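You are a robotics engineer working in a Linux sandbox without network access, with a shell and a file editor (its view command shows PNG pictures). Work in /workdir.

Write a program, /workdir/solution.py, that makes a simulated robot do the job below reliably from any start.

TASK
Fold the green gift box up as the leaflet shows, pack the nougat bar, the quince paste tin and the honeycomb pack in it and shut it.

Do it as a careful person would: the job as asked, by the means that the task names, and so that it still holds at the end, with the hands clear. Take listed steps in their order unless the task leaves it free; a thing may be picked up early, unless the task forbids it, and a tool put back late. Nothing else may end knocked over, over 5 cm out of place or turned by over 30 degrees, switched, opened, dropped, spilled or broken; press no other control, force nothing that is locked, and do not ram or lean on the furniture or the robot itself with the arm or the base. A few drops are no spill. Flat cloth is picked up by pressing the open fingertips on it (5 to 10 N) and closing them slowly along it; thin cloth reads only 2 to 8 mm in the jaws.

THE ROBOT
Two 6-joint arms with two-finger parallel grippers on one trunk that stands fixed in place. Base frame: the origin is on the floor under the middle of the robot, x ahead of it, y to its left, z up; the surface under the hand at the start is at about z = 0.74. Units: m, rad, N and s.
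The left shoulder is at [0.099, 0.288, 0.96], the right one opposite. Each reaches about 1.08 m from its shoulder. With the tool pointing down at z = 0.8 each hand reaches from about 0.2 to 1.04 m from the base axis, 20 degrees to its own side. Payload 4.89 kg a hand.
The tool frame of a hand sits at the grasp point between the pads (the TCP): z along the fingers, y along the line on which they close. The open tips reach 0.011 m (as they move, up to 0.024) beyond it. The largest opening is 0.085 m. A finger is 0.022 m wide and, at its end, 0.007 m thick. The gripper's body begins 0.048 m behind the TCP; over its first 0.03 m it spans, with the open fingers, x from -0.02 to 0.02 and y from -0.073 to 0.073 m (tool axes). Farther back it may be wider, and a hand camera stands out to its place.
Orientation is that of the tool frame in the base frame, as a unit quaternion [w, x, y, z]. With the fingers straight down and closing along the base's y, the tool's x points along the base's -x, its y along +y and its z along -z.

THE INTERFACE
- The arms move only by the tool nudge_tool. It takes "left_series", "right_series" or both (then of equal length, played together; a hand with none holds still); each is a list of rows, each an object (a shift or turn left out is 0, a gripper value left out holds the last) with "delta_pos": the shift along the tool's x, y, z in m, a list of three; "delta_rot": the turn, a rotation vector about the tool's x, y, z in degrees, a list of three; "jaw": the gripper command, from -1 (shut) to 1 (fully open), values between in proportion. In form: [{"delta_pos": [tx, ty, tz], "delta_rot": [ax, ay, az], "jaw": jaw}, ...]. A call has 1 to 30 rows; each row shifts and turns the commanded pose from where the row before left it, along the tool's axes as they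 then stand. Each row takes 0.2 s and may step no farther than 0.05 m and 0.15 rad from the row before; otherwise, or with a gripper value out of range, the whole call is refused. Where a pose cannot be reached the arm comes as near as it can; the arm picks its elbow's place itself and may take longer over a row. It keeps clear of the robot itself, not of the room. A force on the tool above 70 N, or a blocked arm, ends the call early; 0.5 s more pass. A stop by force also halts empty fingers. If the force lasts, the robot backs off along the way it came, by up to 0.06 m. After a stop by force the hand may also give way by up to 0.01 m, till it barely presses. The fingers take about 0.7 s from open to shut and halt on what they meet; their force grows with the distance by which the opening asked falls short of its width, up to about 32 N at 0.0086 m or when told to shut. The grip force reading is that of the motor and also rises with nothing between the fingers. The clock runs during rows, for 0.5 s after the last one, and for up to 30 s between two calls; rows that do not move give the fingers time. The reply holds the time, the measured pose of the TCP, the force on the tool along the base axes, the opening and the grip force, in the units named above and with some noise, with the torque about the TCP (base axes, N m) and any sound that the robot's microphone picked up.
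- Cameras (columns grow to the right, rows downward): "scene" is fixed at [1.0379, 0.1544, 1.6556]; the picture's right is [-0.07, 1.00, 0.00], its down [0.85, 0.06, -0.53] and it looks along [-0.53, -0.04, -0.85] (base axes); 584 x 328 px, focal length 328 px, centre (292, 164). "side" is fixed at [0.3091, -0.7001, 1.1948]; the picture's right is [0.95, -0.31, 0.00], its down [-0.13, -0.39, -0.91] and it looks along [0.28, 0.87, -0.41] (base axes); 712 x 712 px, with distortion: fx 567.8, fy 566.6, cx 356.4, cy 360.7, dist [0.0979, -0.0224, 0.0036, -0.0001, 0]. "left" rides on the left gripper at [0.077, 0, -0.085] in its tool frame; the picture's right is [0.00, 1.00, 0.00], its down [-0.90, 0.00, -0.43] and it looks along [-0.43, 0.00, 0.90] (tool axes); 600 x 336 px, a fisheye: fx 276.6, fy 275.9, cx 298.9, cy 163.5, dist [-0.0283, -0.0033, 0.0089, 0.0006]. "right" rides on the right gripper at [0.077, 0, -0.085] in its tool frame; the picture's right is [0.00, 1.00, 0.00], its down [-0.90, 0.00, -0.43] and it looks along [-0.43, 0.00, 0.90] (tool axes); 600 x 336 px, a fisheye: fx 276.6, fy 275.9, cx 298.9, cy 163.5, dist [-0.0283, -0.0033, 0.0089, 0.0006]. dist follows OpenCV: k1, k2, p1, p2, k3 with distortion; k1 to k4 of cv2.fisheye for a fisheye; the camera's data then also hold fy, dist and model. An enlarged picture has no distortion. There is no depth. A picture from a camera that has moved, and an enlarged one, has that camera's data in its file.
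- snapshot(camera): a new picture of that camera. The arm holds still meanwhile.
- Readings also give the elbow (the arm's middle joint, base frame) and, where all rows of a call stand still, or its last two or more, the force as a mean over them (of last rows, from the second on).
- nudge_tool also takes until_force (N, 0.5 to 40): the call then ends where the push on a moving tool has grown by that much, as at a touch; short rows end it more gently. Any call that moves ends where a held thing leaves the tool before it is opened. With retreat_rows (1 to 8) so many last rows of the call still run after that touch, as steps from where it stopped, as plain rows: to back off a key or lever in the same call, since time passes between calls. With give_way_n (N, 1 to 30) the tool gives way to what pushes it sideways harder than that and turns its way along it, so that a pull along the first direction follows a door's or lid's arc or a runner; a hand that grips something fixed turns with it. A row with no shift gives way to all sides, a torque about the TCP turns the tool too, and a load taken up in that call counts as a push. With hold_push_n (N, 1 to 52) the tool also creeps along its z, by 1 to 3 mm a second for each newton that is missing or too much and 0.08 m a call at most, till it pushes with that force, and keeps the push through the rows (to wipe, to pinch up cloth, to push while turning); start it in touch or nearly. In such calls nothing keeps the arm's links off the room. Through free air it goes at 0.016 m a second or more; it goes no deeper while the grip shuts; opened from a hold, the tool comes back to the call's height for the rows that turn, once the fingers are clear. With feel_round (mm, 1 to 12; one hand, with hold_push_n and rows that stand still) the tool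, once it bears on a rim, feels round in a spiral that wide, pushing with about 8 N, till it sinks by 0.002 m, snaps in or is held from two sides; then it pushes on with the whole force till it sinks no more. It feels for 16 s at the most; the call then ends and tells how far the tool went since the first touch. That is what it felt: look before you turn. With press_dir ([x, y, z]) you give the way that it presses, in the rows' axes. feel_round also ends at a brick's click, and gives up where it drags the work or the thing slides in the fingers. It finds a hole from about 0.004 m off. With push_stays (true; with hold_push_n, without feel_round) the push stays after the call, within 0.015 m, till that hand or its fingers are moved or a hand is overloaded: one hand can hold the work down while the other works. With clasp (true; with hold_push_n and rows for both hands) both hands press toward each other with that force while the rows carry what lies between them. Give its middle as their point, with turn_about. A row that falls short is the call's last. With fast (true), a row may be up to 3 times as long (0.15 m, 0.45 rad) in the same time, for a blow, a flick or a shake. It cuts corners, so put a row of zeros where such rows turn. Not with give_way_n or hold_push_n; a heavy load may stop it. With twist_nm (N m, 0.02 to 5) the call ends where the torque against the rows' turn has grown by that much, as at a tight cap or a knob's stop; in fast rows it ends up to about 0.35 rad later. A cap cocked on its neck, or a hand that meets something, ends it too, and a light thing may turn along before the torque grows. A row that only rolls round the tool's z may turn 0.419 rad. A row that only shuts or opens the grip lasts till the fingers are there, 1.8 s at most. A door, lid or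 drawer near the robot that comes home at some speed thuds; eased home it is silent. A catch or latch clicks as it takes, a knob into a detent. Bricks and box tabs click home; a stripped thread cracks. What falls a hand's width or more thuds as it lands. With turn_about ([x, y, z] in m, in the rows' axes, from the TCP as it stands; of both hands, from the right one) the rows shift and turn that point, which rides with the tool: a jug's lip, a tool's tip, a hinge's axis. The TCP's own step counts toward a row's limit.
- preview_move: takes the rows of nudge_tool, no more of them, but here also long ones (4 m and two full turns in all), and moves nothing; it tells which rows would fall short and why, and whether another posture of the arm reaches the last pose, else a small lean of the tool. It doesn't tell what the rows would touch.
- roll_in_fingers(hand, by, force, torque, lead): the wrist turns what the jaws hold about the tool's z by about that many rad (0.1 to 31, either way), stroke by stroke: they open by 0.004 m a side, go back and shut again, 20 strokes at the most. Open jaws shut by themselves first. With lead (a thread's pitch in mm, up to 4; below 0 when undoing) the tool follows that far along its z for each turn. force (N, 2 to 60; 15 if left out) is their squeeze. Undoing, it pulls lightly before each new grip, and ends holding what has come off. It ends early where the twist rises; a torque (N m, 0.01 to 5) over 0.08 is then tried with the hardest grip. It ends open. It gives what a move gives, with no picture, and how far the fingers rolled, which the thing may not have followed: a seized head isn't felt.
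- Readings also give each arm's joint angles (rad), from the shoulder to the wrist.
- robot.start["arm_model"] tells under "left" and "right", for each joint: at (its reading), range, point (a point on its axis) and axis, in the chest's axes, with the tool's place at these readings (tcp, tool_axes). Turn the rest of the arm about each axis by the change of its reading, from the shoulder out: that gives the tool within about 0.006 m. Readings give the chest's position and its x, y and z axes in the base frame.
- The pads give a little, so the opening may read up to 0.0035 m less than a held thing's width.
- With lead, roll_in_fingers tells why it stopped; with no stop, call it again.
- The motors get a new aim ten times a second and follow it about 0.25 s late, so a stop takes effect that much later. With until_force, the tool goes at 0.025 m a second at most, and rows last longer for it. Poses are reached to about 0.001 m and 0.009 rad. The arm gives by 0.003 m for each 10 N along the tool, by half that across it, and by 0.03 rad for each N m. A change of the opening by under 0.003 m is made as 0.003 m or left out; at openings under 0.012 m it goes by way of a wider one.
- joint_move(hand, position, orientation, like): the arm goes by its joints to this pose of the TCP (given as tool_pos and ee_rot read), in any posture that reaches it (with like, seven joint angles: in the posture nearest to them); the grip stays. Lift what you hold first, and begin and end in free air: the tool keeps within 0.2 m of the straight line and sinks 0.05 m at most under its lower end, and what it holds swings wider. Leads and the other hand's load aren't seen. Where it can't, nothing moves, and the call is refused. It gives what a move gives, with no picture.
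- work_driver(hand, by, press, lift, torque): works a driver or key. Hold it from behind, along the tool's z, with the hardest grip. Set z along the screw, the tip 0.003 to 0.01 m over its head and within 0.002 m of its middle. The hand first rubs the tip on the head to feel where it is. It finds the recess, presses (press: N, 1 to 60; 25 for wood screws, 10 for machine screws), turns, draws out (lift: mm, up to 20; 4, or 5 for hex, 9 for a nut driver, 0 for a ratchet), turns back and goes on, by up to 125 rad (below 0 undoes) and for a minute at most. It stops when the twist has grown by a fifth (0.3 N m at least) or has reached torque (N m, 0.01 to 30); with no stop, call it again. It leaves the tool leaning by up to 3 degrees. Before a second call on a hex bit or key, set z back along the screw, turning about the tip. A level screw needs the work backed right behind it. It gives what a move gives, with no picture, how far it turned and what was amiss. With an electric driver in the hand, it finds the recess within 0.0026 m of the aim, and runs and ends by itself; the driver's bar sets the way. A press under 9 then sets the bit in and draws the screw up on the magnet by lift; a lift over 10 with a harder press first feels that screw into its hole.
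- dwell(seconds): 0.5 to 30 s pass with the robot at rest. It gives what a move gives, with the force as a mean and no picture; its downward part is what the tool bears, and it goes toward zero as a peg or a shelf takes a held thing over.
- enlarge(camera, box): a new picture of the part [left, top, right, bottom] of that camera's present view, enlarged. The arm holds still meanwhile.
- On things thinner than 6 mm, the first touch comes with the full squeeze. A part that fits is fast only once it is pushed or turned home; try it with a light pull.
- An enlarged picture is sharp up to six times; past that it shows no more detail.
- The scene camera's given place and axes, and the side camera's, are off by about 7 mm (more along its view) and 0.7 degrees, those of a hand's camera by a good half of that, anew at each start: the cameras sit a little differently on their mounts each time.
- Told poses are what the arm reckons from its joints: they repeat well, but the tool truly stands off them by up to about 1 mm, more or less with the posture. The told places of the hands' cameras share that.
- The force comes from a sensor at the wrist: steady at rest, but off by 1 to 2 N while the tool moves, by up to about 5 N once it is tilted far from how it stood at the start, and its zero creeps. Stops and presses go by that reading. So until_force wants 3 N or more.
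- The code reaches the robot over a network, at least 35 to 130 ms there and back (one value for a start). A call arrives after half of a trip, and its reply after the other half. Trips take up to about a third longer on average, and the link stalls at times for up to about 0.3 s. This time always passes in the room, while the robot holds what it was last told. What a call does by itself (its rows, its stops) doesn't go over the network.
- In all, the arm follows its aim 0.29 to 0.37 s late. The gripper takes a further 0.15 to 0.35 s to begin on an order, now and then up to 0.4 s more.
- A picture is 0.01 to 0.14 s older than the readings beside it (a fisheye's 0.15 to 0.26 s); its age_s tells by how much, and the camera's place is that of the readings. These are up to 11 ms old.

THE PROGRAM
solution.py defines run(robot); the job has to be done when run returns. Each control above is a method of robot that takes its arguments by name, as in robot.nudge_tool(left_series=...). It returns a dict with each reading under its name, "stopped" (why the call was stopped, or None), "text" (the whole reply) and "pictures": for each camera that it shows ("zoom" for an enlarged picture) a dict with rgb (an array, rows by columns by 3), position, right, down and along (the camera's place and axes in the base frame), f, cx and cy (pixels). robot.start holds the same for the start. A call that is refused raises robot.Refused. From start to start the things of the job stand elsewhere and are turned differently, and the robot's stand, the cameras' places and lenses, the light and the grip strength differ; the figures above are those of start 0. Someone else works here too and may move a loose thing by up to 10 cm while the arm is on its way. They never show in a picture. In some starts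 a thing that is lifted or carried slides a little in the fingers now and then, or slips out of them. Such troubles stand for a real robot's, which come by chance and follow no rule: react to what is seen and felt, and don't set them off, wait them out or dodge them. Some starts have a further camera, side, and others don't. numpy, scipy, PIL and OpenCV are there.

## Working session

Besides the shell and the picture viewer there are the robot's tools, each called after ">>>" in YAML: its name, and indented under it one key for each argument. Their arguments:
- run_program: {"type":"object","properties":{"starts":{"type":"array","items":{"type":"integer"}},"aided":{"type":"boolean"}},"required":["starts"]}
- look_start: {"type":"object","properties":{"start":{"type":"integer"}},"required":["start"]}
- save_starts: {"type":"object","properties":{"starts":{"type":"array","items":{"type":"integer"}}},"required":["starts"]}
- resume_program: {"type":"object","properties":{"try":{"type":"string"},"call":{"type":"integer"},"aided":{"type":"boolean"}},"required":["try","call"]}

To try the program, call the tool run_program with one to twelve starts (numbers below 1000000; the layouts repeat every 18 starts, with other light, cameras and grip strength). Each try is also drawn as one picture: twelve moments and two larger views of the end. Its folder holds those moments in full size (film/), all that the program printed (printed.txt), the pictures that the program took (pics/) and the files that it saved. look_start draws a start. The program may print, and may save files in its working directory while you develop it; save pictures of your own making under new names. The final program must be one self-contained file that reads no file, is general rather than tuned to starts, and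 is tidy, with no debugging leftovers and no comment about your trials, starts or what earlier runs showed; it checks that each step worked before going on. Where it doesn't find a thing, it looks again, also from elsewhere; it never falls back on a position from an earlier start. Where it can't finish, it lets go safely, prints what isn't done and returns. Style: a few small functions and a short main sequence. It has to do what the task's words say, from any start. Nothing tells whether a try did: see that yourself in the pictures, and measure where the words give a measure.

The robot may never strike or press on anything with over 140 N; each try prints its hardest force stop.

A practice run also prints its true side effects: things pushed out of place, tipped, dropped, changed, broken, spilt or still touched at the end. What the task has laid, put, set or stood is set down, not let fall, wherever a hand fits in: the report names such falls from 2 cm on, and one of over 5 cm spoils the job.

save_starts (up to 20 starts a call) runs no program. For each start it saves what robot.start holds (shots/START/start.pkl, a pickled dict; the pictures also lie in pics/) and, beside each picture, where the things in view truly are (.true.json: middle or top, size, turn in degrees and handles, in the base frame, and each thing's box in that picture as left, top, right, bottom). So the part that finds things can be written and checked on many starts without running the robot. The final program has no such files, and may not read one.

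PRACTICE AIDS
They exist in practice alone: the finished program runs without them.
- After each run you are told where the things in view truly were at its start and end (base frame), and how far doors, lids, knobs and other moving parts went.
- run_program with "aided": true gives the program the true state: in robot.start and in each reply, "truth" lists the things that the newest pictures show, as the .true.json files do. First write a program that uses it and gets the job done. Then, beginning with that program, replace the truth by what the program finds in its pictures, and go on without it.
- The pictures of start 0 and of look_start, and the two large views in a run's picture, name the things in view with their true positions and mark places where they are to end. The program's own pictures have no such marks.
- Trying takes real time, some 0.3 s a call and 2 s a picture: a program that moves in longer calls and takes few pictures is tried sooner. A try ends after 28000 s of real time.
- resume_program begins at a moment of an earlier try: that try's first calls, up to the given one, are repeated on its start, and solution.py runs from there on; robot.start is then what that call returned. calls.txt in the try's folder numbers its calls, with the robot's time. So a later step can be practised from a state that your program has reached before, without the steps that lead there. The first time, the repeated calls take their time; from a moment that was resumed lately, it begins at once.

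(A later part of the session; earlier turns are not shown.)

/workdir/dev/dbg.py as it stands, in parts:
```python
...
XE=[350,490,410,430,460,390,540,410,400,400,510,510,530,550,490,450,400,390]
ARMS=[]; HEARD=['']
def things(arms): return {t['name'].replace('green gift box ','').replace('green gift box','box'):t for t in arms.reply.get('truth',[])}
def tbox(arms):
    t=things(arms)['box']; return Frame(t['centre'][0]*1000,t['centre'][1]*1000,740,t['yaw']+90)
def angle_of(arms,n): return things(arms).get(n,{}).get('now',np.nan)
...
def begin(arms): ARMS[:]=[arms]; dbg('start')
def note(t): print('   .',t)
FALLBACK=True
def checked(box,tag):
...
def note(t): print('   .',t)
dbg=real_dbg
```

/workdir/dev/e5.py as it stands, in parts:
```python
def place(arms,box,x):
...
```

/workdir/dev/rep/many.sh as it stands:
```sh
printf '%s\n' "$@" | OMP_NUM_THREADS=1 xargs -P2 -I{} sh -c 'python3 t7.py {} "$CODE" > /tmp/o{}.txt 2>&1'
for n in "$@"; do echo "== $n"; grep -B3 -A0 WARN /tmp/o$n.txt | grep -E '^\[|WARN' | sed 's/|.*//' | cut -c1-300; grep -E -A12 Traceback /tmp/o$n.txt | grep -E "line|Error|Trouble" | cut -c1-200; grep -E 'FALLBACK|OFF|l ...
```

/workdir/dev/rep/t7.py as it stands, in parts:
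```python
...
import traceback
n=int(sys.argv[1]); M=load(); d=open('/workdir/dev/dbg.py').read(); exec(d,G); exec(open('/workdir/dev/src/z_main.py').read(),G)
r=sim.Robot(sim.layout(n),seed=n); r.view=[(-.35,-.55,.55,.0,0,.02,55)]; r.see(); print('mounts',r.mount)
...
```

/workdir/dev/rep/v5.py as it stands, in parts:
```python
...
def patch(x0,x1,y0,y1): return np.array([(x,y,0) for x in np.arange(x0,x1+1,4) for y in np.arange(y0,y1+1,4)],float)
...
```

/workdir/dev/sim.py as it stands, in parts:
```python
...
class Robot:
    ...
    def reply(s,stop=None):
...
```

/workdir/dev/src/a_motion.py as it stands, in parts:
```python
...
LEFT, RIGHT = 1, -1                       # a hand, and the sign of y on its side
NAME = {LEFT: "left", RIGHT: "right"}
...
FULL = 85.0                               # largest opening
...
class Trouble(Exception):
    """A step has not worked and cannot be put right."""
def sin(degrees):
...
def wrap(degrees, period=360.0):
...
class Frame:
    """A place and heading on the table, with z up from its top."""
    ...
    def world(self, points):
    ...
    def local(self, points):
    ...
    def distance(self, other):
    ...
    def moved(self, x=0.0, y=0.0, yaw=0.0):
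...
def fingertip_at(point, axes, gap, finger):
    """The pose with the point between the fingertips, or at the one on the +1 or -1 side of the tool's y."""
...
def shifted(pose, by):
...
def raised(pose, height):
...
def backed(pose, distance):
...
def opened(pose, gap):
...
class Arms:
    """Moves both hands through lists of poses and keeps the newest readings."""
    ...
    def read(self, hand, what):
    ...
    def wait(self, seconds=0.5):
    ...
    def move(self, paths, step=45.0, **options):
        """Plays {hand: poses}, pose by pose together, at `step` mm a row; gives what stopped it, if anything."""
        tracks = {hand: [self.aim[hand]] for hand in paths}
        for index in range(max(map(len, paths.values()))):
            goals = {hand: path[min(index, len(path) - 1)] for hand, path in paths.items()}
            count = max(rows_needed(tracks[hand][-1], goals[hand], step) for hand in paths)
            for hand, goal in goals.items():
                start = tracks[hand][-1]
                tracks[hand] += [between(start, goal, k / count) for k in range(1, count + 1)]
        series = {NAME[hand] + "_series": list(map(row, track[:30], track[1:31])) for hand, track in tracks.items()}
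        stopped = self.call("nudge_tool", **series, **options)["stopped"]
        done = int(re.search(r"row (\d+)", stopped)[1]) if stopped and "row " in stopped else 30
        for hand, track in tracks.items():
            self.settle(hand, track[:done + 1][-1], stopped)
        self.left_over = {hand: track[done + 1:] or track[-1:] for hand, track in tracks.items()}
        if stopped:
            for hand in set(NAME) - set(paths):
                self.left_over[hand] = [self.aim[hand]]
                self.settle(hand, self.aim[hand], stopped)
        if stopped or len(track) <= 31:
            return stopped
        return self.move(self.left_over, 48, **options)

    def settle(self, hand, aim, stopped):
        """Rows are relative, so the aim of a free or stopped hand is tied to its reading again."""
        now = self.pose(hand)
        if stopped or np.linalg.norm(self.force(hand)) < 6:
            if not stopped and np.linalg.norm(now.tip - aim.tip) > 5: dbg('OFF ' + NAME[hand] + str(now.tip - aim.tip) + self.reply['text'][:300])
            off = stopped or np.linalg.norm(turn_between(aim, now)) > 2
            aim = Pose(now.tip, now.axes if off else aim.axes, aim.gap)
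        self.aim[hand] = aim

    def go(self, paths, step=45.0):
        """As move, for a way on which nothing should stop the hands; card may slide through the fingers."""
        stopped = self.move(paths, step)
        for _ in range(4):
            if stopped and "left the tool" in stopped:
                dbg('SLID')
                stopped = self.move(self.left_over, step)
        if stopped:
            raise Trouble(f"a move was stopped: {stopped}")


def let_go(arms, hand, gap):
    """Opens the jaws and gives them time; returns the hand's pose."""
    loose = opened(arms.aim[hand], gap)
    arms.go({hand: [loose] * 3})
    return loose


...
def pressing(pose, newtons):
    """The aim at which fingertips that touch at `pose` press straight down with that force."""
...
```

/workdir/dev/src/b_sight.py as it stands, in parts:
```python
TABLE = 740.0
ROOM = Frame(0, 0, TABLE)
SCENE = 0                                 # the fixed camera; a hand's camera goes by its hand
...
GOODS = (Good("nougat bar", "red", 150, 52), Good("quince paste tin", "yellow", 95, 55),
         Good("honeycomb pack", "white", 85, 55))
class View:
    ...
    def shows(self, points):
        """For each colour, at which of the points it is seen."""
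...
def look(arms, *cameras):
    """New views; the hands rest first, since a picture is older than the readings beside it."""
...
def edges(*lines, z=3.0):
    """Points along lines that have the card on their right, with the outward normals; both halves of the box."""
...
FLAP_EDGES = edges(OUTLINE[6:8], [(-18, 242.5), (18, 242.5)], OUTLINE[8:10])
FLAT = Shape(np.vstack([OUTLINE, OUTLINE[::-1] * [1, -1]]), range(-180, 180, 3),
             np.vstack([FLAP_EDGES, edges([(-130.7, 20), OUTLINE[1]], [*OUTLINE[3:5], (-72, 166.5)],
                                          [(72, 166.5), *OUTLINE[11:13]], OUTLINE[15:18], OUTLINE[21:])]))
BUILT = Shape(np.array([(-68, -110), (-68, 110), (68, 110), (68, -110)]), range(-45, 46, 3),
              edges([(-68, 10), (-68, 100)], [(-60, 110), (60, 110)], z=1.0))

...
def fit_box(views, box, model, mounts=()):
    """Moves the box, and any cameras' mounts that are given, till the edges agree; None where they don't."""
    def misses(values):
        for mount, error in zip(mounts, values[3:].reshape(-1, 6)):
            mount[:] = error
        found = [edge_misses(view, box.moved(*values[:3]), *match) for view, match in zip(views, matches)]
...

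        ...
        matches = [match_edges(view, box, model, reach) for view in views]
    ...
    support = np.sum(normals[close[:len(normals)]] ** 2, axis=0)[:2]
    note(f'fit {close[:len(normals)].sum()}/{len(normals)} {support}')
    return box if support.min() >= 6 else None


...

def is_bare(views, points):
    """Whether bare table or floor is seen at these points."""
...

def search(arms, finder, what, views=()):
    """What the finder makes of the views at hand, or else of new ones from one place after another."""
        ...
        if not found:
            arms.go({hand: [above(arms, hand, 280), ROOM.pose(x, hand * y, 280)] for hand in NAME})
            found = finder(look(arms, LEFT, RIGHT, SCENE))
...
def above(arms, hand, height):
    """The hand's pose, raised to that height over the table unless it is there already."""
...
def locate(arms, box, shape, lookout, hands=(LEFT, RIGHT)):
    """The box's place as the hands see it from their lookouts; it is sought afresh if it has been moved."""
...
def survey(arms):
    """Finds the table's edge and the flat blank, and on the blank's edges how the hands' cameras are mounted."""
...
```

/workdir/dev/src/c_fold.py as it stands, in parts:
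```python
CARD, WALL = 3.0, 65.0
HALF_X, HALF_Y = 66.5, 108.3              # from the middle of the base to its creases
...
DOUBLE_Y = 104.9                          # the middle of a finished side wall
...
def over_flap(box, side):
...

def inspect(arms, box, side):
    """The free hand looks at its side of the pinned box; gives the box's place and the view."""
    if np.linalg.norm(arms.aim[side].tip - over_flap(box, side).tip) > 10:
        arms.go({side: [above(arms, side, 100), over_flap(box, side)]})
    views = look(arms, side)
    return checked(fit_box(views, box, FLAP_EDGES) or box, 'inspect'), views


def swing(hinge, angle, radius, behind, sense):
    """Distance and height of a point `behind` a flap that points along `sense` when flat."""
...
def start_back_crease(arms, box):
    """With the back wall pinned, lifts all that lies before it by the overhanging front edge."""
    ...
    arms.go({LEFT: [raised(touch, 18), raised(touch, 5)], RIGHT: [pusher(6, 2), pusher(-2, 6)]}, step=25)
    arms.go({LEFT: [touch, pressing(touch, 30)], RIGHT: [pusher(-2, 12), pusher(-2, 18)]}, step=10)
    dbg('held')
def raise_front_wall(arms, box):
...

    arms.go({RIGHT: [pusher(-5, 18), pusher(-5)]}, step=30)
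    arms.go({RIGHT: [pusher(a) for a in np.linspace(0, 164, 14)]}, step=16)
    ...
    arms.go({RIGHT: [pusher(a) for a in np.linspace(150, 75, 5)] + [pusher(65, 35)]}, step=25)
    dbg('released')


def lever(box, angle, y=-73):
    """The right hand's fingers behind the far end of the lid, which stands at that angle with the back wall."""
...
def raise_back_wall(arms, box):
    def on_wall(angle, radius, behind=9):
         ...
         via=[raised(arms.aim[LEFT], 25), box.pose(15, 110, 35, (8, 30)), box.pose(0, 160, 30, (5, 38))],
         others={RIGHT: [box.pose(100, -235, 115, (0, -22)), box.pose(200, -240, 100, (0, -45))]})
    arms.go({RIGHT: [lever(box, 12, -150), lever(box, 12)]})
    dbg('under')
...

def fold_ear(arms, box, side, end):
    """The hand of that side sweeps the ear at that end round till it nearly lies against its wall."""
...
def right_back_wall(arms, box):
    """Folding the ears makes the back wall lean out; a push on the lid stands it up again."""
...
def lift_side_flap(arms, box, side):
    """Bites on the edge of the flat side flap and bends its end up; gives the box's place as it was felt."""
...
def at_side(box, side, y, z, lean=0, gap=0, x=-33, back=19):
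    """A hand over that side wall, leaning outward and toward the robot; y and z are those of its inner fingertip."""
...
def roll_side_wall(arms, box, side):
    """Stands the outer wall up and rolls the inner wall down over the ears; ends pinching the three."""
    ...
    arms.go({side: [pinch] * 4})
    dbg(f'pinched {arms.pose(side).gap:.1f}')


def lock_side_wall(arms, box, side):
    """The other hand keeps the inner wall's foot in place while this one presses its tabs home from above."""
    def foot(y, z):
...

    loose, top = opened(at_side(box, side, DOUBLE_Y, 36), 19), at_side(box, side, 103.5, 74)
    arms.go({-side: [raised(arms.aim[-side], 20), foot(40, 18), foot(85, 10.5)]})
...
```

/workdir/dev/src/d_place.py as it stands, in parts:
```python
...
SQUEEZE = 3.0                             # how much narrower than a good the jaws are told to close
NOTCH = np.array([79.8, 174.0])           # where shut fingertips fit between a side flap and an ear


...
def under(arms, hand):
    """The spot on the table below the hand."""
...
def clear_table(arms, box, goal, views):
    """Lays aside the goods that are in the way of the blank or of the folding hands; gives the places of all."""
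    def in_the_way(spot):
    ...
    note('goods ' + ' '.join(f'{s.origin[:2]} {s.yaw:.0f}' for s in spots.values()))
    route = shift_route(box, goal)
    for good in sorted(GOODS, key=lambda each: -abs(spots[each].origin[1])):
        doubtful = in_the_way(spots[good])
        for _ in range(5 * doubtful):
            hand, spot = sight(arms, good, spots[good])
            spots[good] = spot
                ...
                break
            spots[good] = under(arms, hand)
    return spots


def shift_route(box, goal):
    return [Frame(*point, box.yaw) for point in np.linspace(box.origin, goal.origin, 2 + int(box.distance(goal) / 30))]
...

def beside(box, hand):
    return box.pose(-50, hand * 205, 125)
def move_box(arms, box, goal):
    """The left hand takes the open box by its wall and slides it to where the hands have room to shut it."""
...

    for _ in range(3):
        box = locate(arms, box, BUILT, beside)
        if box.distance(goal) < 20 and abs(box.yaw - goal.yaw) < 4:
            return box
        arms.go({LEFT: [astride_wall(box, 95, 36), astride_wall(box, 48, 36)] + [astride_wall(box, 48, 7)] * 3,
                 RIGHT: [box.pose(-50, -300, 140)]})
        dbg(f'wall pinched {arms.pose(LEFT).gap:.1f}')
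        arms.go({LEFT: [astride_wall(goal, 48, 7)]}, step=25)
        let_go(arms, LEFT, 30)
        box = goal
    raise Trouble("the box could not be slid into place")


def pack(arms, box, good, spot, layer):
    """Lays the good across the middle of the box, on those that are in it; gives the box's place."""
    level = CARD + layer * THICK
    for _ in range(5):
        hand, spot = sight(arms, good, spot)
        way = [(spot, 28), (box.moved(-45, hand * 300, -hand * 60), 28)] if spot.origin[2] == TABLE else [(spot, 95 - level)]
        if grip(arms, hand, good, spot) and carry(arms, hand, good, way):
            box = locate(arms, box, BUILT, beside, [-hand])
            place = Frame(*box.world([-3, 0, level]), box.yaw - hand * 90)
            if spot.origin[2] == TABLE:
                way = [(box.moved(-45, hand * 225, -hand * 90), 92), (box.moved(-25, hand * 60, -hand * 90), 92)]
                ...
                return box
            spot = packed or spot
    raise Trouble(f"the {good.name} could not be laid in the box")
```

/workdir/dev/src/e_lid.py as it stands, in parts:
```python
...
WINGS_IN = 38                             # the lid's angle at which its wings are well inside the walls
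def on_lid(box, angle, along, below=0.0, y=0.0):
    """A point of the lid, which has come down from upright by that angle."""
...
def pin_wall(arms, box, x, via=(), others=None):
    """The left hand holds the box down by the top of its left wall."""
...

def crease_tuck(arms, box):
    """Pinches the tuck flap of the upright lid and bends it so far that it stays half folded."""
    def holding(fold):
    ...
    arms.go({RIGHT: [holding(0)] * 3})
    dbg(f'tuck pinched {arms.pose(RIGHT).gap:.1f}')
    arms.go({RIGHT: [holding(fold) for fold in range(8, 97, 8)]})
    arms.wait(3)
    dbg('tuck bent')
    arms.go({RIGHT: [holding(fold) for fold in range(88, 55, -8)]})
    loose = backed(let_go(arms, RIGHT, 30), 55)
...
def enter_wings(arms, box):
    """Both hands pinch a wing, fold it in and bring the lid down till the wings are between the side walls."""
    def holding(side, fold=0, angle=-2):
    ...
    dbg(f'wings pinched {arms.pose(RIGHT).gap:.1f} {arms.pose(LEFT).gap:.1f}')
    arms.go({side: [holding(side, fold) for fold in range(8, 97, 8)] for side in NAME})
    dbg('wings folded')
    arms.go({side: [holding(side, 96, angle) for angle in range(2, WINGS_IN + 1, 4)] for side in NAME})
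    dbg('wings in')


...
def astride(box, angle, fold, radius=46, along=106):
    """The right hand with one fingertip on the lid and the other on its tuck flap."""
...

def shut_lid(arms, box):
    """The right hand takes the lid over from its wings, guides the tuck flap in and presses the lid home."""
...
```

View /workdir/pics/z.png

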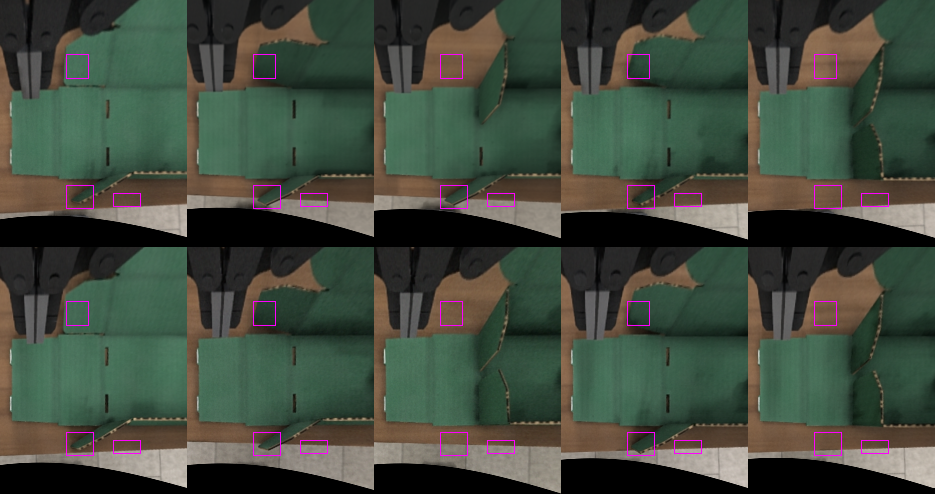

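```bash
cd /workdir; cp -r dev/src dev/src_016; python3 - <<'E'
def sub(p,*pairs):
    p='dev/src/'+p; s=open(p).read()
    for a,b in pairs:
        if isinstance(a,tuple):
            i=s.index(a[0]); j=s.index(a[1],i) if a[1] else len(s); s=s[:i]+b+s[j:]
        else:
            assert s.count(a)==1,(p,a,s.count(a)); s=s.replace(a,b)
    open(p,'w').write(s)

sub('a_motion.py',
("self.left_over = {hand: track[done + 1:] or track[-1:]","self.left_over = {hand: track[done:] or track[-1:]"),
(('    def go(self','def let_go'),'''    def go(self, paths, step=45.0):
        """As move, but goes on slowly after one jolt, or when card has slid out from between the fingers."""
        stopped, patience = self.move(paths, step), 5
        while stopped:
            dbg('STOP ' + stopped[:90])
            patience -= 1 if "left the tool" in stopped else 3
            if patience < 0:
                raise Trouble(f"a move was stopped: {stopped}")
            stopped = self.move(self.left_over, min(step, 10))


'''))
s=open('dev/src/a_motion.py').read()
s=s.replace("self.left_over = {hand: track[done:] or track[-1:]","self.left_over = {hand: track[done + (not stopped):] or track[-1:]")
s=s.replace("dbg('OFF ' + NAME[hand] + str(now.tip - aim.tip) + self.reply['text'][:300])","dbg('OFF ' + NAME[hand] + str(now.tip - aim.tip))")
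open('dev/src/a_motion.py','w').write(s)

sub('b_sight.py',
("edges([(-68, 10), (-68, 100)], [(-60, 110), (60, 110)], z=1.0))","edges([(-67.2, 10), (-67.2, 100)], [(-60, 108.8), (60, 108.8)], z=1.0))"),
("""    note(f'fit {close[:len(normals)].sum()}/{len(normals)} {support}')
    return box if support.min() >= 6 else None
""","""    uncovered = sum(view.shows(box.world([model[:, 0] - 8 * model[:, 1]]))["wood"].sum() for view in views)
    note(f'fit {close[:len(normals)].sum()}/{len(normals)} {support} {uncovered}')
    return box if support.min() >= 6 and uncovered < 0.2 * support.sum() else None
"""),
(('def is_bare','def search('),'''def patch(xs, ys, z=0.0):
    """Points that fill a level rectangle."""
    return [(x, y, z) for x in np.linspace(*xs, 9) for y in np.linspace(*ys, 9)]


def is_bare(view, points):
    """Whether table or floor, and none of the box, is seen at these points."""
    shown = view.shows(np.array([points], float))
    note(f'bare {(shown["wood"] | shown["floor"]).mean():.2f} green {shown["green"].mean():.2f}')
    return (shown["wood"] | shown["floor"]).mean() > 0.5 and shown["green"].mean() < 0.04


'''),
("[above(arms, hand, 280), ROOM","[above(arms, hand, 150), ROOM"))

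sub('c_fold.py',
(('def inspect(','def swing('),'''def inspect(arms, box, side):
    """The free hand looks at its side of the pinned box; gives the box's place and the view."""
    if np.linalg.norm(arms.aim[side].tip - over_flap(box, side).tip) > 10:
        arms.go({side: [above(arms, side, 100), over_flap(box, side)]})
    views = look(arms, side)
    return checked(fit_box(views, box, FLAP_EDGES) or box, 'inspect'), views[0]


'''),
(('    arms.go({RIGHT: [pusher(-5, 18), pusher(-5)]}','def lever('),'''    for _ in range(3):
        arms.go({RIGHT: [raised(pusher(-5, 18), 100), pusher(-5, 18), pusher(-5)]}, step=30)
        arms.go({RIGHT: [pusher(a) for a in np.linspace(0, 120, 11)]}, step=16)
        arms.go({RIGHT: [pusher(a) for a in np.linspace(124, 164, 11)]})
        arms.wait(4)
        dbg('over')
        arms.go({RIGHT: [pusher(a) for a in np.linspace(150, 75, 5)] + [pusher(65, 35)]}, step=25)
        box, view = inspect(arms, box, RIGHT)
        if is_bare(view, box.world(patch((-112, -92), (-85, -50)))):
            return box
    raise Trouble("the front wall does not stand")


def make_room(arms, box):
    """The hand that pins the box draws it from the table's edge, if the arms would be cramped by the trunk there."""
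    shift = np.array([520 - box.origin[0], 0, 0])
    if shift[0] < 10:
        return box
    arms.go({LEFT: [shifted(arms.aim[LEFT], shift)]}, step=10)
    return inspect(arms, Frame(*box.origin + shift, box.yaw), RIGHT)[0]


'''),
(("    arms.go({RIGHT: [lever(box, 12, -150), lever(box, 12)]})","def fold_ear("),'''    for _ in range(3):
        arms.go({RIGHT: [box.pose(200, -240, 100, (0, -45)), lever(box, 12, -150), lever(box, 12)]})
        arms.go({RIGHT: [lever(box, a) for a in range(20, 131, 10)] + [on_wall(132, 130), on_wall(132, 54)]}, step=40)
        arms.go({RIGHT: [on_wall(a, 54, 6) for a in (140, 148, 156, 162)]}, step=5)
        arms.wait(4)
        dbg('over')
        arms.go({RIGHT: [on_wall(150, 54), on_wall(135, 60), on_wall(130, 120), *(lever(box, a) for a in range(120, 69, -10)),
                         lever(box, 65, -150), box.pose(130, -230, 150, (0, -35))]}, step=35)
        dbg('released')
        if is_bare(*look(arms, SCENE), box.world(patch((170, 250), (-10, 70)))):
            return
    raise Trouble("the back wall does not stand")


'''),
("    dbg('released')\n\n\ndef take_over",'''

def fold_ears(arms, box, side):
    """Folds both ears of that side in while the other hand pins the box; gives the box's place."""
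    take_over(arms, -side, box)
    for attempt in range(4):
        box, view = inspect(arms, box, side)
        ends = [end for end in (-1, 1) if attempt == 0 or not is_bare(view, box.world(patch((end * 80, end * 114), (side * 124, side * 160))))]
        if not ends:
            return box
        for end in ends:
            fold_ear(arms, box, side, end)
    raise Trouble(f"the {NAME[side]} ears do not stay folded")


def take_over'''),
("""    dbg(f'pinched {arms.pose(side).gap:.1f}')
""","""    dbg(f'pinched {arms.pose(side).gap:.1f}')
    if not 6 < arms.pose(side).gap < 18:
        raise Trouble(f"the {NAME[side]} wall is not rolled over its ears")
"""),
(("    loose, top = opened(at_side",None),'''    def seat(y):
        arms.go({-side: [foot(y - 5, 10), foot(y, 10), foot(y, 7.1), pressing(foot(y, 7.1), 22)]}, step=5)
        dbg('foot')

    arms.heard = ""
    arms.go({-side: [raised(arms.aim[-side], 20), foot(40, 18), foot(85, 10.5)]})
    seat(99.5)
    loose = opened(at_side(box, side, DOUBLE_Y, 36), 19)
    arms.go({side: [loose, raised(loose, 48)]})
    box = checked(box.moved(y=box.local(arms.pose(-side).tip)[1] - side * 95.5), 'felt')
    top = at_side(box, side, 101.5, 74)
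    arms.go({side: [raised(top, 12)]})
    for force in (38, 46, 54, 60):
        arms.go({side: [top, pressing(top, force), pressing(top, force)]}, step=4)
        dbg(f'top {force} z {arms.pose(side).tip[2]-740:.1f}')
        if "click" in arms.heard:
            break
        arms.go({side: [pressing(top, 14)]})
        seat(100 + (force - 38) / 6)
    else:
        raise Trouble(f"the tabs of the {NAME[side]} wall did not click home")
    arms.go({side: [raised(top, 16), at_side(box, side, 160, 130, 15)], -side: [foot(92, 14), foot(40, 60)]}, step=30)
    dbg('off')


def fold_box(arms, box):
    """Front and back wall, ears and side walls, in the leaflet's order; gives the box's place."""
    start_back_crease(arms, box)
    box = make_room(arms, raise_front_wall(arms, box))
    raise_back_wall(arms, box)
    for side in (LEFT, RIGHT):
        box = fold_ears(arms, box, side)
    right_back_wall(arms, box)
    for side in (RIGHT, LEFT):
        if side == LEFT:
            take_over(arms, RIGHT, box)
        box = checked(lift_side_flap(arms, inspect(arms, box, side)[0], side), 'felt')
        roll_side_wall(arms, box, side)
        lock_side_wall(arms, box, side)
    return box
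'''))
s=open('dev/src/c_fold.py').read()
s=s.replace("others={RIGHT: [box.pose(100, -235, 115, (0, -22)), box.pose(200, -240, 100, (0, -45))]})","others={RIGHT: [box.pose(100, -235, 115, (0, -22))]})")
s=s.replace("""    arms.go({LEFT: [touch, pressing(touch, 30)], RIGHT: [pusher(-2, 12), pusher(-2, 18)]}, step=10)""","""    arms.go({LEFT: [touch, pressing(touch, 27)], RIGHT: [pusher(-2, 12), pusher(-2, 18)]}, step=10)""")
open('dev/src/c_fold.py','w').write(s)

sub('d_place.py',
("NOTCH = np.array([79.8, 174.0])           # where shut fingertips fit between a side flap and an ear\n",""),
("    route = shift_route(box, goal)\n","    route = slide_route(box, goal)\n"),
("""        doubtful = in_the_way(spots[good])
        for _ in range(5 * doubtful):
""","""        if not in_the_way(spots[good]):
            continue
        for _ in range(5):
"""),
("""            spots[good] = under(arms, hand)
    return spots
""","""            spots[good] = under(arms, hand)
        else:
            raise Trouble(f"the {good.name} could not be laid aside")
    return spots
"""),
(("def shift_route","def beside("),'''def slide_route(box, goal):
    """The blank's places on its way to the middle and then round; no flap wholly leaves the table, or it may catch."""
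    start = wrap(box.yaw)
    turns = [Frame(*goal.origin + [95 * abs(sin(yaw)), 0, 0], yaw) for yaw in np.linspace(start, 0, 2 + int(abs(start) / 4))]
    shifts = np.linspace(box.origin, turns[0].origin, 2 + int(box.distance(turns[0]) / 20))
    return [Frame(*point, start) for point in shifts] + turns[1:]


def place_blank(arms, box, goal):
    """Both hands press lightly on the blank and slide it, turn by turn, till it lies at the goal."""
    def lookout(place, hand):
        return Frame(*place.origin).pose(0, hand * 190, 120)

    def touch(place, hand):
        return Frame(*place.origin, place.yaw - midway).pose(0, hand * 115, CARD + 1.5, (0, hand * 15))

    for _ in range(8):
        box = locate(arms, box, FLAT, lookout)
        if box.distance(goal) < 6 and abs(wrap(box.yaw)) < 2:
            return box
        route = [place for place in slide_route(box, goal) if abs(wrap(place.yaw - box.yaw)) <= 64]
        box, midway = route[-1], (route[0].yaw + route[-1].yaw) / 2
        arms.go({hand: [raised(touch(route[0], hand), 12)] for hand in NAME})
        arms.go({hand: [pressing(touch(route[0], hand), 11)] for hand in NAME}, step=6)
        dbg('pressing')
        arms.go({hand: [pressing(touch(place, hand), 11) for place in route[1:]] for hand in NAME})
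        dbg('slid')
        arms.go({hand: [raised(touch(box, hand), 12)] for hand in NAME}, step=8)
    raise Trouble("the flat box could not be slid to the table's edge")


'''),
("""            spot = packed or spot
""","""            if packed and np.all(abs(box.local(packed.origin)[:2]) < (HALF_X, HALF_Y)):
                spot = packed
"""))

sub('e_lid.py',
("def crease_tuck(",'''def check_pinch(arms, hand, what):
    if not 1.2 < arms.pose(hand).gap < 6:
        raise Trouble(f"{what} is not between the fingers")


def crease_tuck('''),
("    dbg(f'tuck pinched {arms.pose(RIGHT).gap:.1f}')\n","    dbg(f'tuck pinched {arms.pose(RIGHT).gap:.1f}')\n    check_pinch(arms, RIGHT, \"the tuck flap\")\n"),
("    dbg('tuck bent')\n","    dbg(f'tuck bent {arms.pose(RIGHT).gap:.1f}')\n"),
("""    arms.go({side: [holding(side, fold) for fold in range(8, 97, 8)] for side in NAME})
    dbg('wings folded')
""","""    arms.go({side: [holding(side, fold) for fold in range(8, 97, 8)] for side in NAME})
    dbg(f'wings folded {arms.pose(RIGHT).gap:.1f} {arms.pose(LEFT).gap:.1f}')
    for side in NAME:
        check_pinch(arms, side, f"the lid's {NAME[side]} wing")
"""),
(("def shut_lid",None),'''def leave_wing(arms, box, hand):
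    clear = backed(let_go(arms, hand, 16), 50)
    arms.go({hand: [clear, box.pose(-50, hand * 200, 190, (-25, hand * 15), -45 * hand)]})


def tuck_in(arms, box):
    """The right hand, astride the lid, guides the tuck flap in behind the front wall and presses the lid home."""
    def pusher(angle, lift=0.0):
        return fingertip_at(on_lid(box, angle, 104, -CARD / 2 - lift, -30), box.pose(0, 0, 0, spin=90).axes, 80, -1)

    steps = [(WINGS_IN + fold / 5 - 10, fold) for fold in range(60, 111, 10)]
    steps += [(56, 114), (62, 114, 44, 100), (66, 113, 39, 98), (70, 111, 32, 98), (74, 108, 25, 100)]
    pin_wall(arms, box, 30)
    arms.go({RIGHT: [astride(box, *step) for step in steps]}, step=6)
    dbg('tuck in')
    arms.go({RIGHT: [pusher(75)]})
    arms.go({RIGHT: [pusher(angle) for angle in (80, 85, 88)] + [pressing(pusher(88), 14)] * 2}, step=4)
    dbg('pressed')
    arms.go({RIGHT: [pusher(88, 10), pusher(88, 90)], LEFT: [raised(arms.aim[LEFT], 15), raised(arms.aim[LEFT], 90)]}, step=20)
    arms.wait(2)
    dbg('shut')


def is_shut(arms, box):
    """Whether the hands, from beside the box, see nothing of it stand up over the far side wall."""
    return all(is_bare(view, box.world(patch((-62, 20), (-hand * 112, -hand * 140), 76)))
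               for hand, view in zip(NAME, look(arms, *NAME)))


def shut_box(arms, box):
    box = locate(arms, box, BUILT, beside)
    crease_tuck(arms, box)
    enter_wings(arms, box)
    leave_wing(arms, box, RIGHT)
    for attempt in range(3):
        start = astride(box, WINGS_IN, 50)
        arms.go({RIGHT: [above(arms, RIGHT, 190), shifted(start, box.axes @ [0, -110, 50]), raised(start, 40), raised(start, 10)]})
        arms.go({RIGHT: [start]}, step=6)
        dbg('on lid')
        if attempt == 0:
            leave_wing(arms, box, LEFT)
        tuck_in(arms, box)
        box = locate(arms, box, BUILT, beside)
        if is_shut(arms, box):
            return
    raise Trouble("the lid does not stay down")
'''))
open('dev/src/z_main.py','w').write('''def withdraw(arms):
    """Sets down what is held, lets go and lifts both hands clear."""
    for hand in NAME:
        pose = arms.aim[hand]
        if 40 < pose.gap < arms.pose(hand).gap - 1.2:
            arms.move({hand: [raised(pose, TABLE + 2 - pose.tip[2])]}, until_force=4)
        loose = opened(arms.aim[hand], min(FULL, arms.pose(hand).gap + 8))
        arms.move({hand: [loose] * 3 + [backed(loose, 30), raised(backed(loose, 30), 70)]}, step=15)


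def run(robot):
    arms = Arms(robot)
    begin(arms)
    to_do = ["fold the box", *(f"pack the {good.name}" for good in GOODS), "shut the box"]
    try:
        box, views = survey(arms)
        note(f'edge {arms.edge}')
        at_edge = Frame(np.clip(460, arms.edge + 97, arms.edge + 106), 0, TABLE)
        spots = clear_table(arms, box, at_edge, views)
        box = fold_box(arms, place_blank(arms, box, at_edge))
        to_do.pop(0)
        box = move_box(arms, box, Frame(max(at_edge.origin[0], 620), 0, TABLE))
        for layer, good in enumerate(GOODS):
            box = pack(arms, box, good, spots[good], layer)
            to_do.pop(0)
        shut_box(arms, box)
        print("The box is folded, packed and shut.")
    except (Trouble, robot.Refused) as trouble:
        print(f"Stopped because {trouble}. Not done: {', '.join(to_do)}.")
        withdraw(arms)
''')
s=open('dev/dbg.py').read()
s=s.replace("def note(t): print('   .',t)\n","").replace("dbg=real_dbg","def note(t): log('   .',t)\ndbg=real_dbg").replace("print(","log(")
s=s.replace("ARMS=[]; HEARD=['']","ARMS=[]; HEARD=['']\ndef log(*a):\n    if ARMS and hasattr(ARMS[0].robot,'sheet'): return print(*a)\n    with open('log.txt','a') as f: print(*a,file=f)")
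open('dev/dbg.py','w').write(s)
E
sh dev/mk.sh; cd dev/rep; sed -i 's/FALLBACK|OFF|/FALLBACK|OFF|STOP|Stopped|is folded|/' many.sh; sh many.sh 0 13
```

```text
== 0
Stopped because the lid does not stay down. Not done: shut the box.
[432s] end | FW=88 BW=88 lid=92 TF=87  LLW=89  RLW=89 | box [0.6194, -0.0066, 0.7415] 0.3 0.0 
== 13
Stopped because the lid does not stay down. Not done: shut the box.
[448s] end | FW=88 BW=88 lid=92 TF=87  LLW=89  RLW=89 | box [0.6455, -0.0101, 0.7415] -1.7 0.0 
```

```bash
cd /workdir; wc -l dev/src/*.py dev/dbg.py; cat dev/mk.sh; cat dev/dbg.py; grep bare /tmp/o0.txt /tmp/o13.txt
```

```text
  205 dev/src/a_motion.py
  258 dev/src/b_sight.py
  250 dev/src/c_fold.py
  176 dev/src/d_place.py
  122 dev/src/e_lid.py
   30 dev/src/z_main.py
   53 dev/dbg.py
 1094 total
#!/bin/bash
cd /workdir/dev; { for f in src/[a-y]_*.py; do cat $f; echo; echo; done; cat dbg.py; cat ${1:-src/z_main.py}; } > ../solution.py; python3 -m py_compile ../solution.py
np.set_printoptions(precision=1, suppress=True, linewidth=200)
XE=[350,490,410,430,460,390,540,410,400,400,510,510,530,550,490,450,400,390]
ARMS=[]; HEARD=['']
def log(*a):
    if ARMS and hasattr(ARMS[0].robot,'sheet'): return print(*a)
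    with open('log.txt','a') as f: print(*a,file=f)
def things(arms): return {t['name'].replace('green gift box ','').replace('green gift box','box'):t for t in arms.reply.get('truth',[])}
def tbox(arms):
    t=things(arms)['box']; return Frame(t['centre'][0]*1000,t['centre'][1]*1000,740,t['yaw']+90)
def angle_of(arms,n): return things(arms).get(n,{}).get('now',np.nan)
def real_dbg(tag):
    arms=ARMS[0]; T=things(arms); ab=lambda n:''.join(w[0] for w in n.split()).upper() if ' ' in n else n
    new=arms.heard[len(HEARD[0]):] if arms.heard.startswith(HEARD[0]) else arms.heard; HEARD[0]=arms.heard; snd=re.findall(r'[^.\n]*(?:click|thud|crack|sound|heard|short|left the tool)[^.\n]*',new)
    log(f"[{arms.reply['t']:.0f}s] {tag} |",' '.join(f"{ab(n)}={t['now']:.0f}" for n,t in sorted(T.items()) if 'now' in t and abs(t['now'])>0.6),'|',*([T['box']['centre'],T['box']['yaw']+90,T['box']['tilt']] if 'box' in T else []),'L',arms.force(LEFT),'R',arms.force(RIGHT),*snd)
def zoom(arms,P,half=170,cam=None):
    pics={**(arms.robot.start.get('pictures') or {}),**ZP}
    for cam in ([cam] if cam else ['side','scene']):
        pic=pics.get(cam)
        if pic is None: continue
        Q=(np.array(P)/1000-pic['position'])@np.column_stack([pic['right'],pic['down'],pic['along']])
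        u,v=pic['cx']+pic['f']*Q[0]/Q[2],pic['cy']+pic['f']*Q[1]/Q[2]; w=pic['f']*half/1000/Q[2]; H,W=pic['rgb'].shape[:2]
        arms.robot.enlarge(camera=cam,box=[int(max(0,u-w)),int(max(0,v-w)),int(min(W,u+w)),int(min(H,v+w))])
ZP={}
def resumed(robot, gaps=(0,0)):
    arms=Arms(robot); ARMS.append(arms)
    for h,g in zip((LEFT,RIGHT),gaps):
        p=arms.pose(h); F=arms.force(h); a=p.axes[:,2]
        if np.linalg.norm(F)>6: p=shifted(p,-(GIVE_ACROSS*F+(GIVE_ALONG-GIVE_ACROSS)*a*(a@F)))
        arms.aim[h]=p._replace(gap=g)
    return arms
def look_zoom(arms,P,half=150,cams=('side',)):
    for cam in cams:
        try:
            if cam not in ZP: ZP[cam]=arms.robot.snapshot(camera=cam)['pictures'][cam]
        except Exception as e: log('no',cam); continue
        zoom(arms,P,half,cam)
def begin(arms): ARMS[:]=[arms]; dbg('start')
FALLBACK=True
def checked(box,tag):
    T=things(ARMS[0])
    if 'box' not in T: log('   . no truth',tag,box.origin[:2],round(box.yaw,1)); return box
    t=tbox(ARMS[0]); e=t.local(box.origin)[:2]; a=wrap(box.yaw-t.yaw); bad=FALLBACK and tag!='felt' and (np.abs(e).max()>4 or abs(a)>2)
    log(f'   . {tag} at',box.origin[:2],f'{box.yaw:.1f} error',e,f'{a:.1f}','FALLBACK'*int(bad)); return t if bad else box
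def seen_good(s,good):
    T=things(ARMS[0])
    if good.name not in T: return s
    t=T[good.name]; t=Frame(t['centre'][0]*1000,t['centre'][1]*1000,740,t['yaw']); log('   . good',good.name,'error',t.local(s.origin)[:2],f'{wrap(s.yaw-t.yaw,180):.1f}'); return s
def peek(arms,box):
    if hasattr(arms.robot,'sheet'): return
    for cam in ('side','scene'):
        if cam in arms.robot.start.get('pictures',{}): zoom(arms,box.world([0,0,70]),200,cam)
def note(t): log('   .',t)
dbg=real_dbg
/tmp/o0.txt:   . bare 1.00 green 0.00
/tmp/o0.txt:   . bare 1.00 green 0.00
/tmp/o0.txt:   . bare 1.00 green 0.00
/tmp/o0.txt:   . bare 0.98 green 0.00
/tmp/o0.txt:   . bare 1.00 green 0.00
/tmp/o0.txt:   . bare 0.96 green 0.00
/tmp/o0.txt:   . bare 0.36 green 0.00
/tmp/o0.txt:   . bare 0.42 green 0.00
/tmp/o0.txt:   . bare 0.42 green 0.00
/tmp/o13.txt:   . bare 0.98 green 0.00
/tmp/o13.txt:   . bare 1.00 green 0.00
/tmp/o13.txt:   . bare 1.00 green 0.00
/tmp/o13.txt:   . bare 0.98 green 0.00
/tmp/o13.txt:   . bare 1.00 green 0.00
/tmp/o13.txt:   . bare 1.00 green 0.00
/tmp/o13.txt:   . bare 0.25 green 0.00
/tmp/o13.txt:   . bare 0.32 green 0.00
/tmp/o13.txt:   . bare 0.32 green 0.00
```

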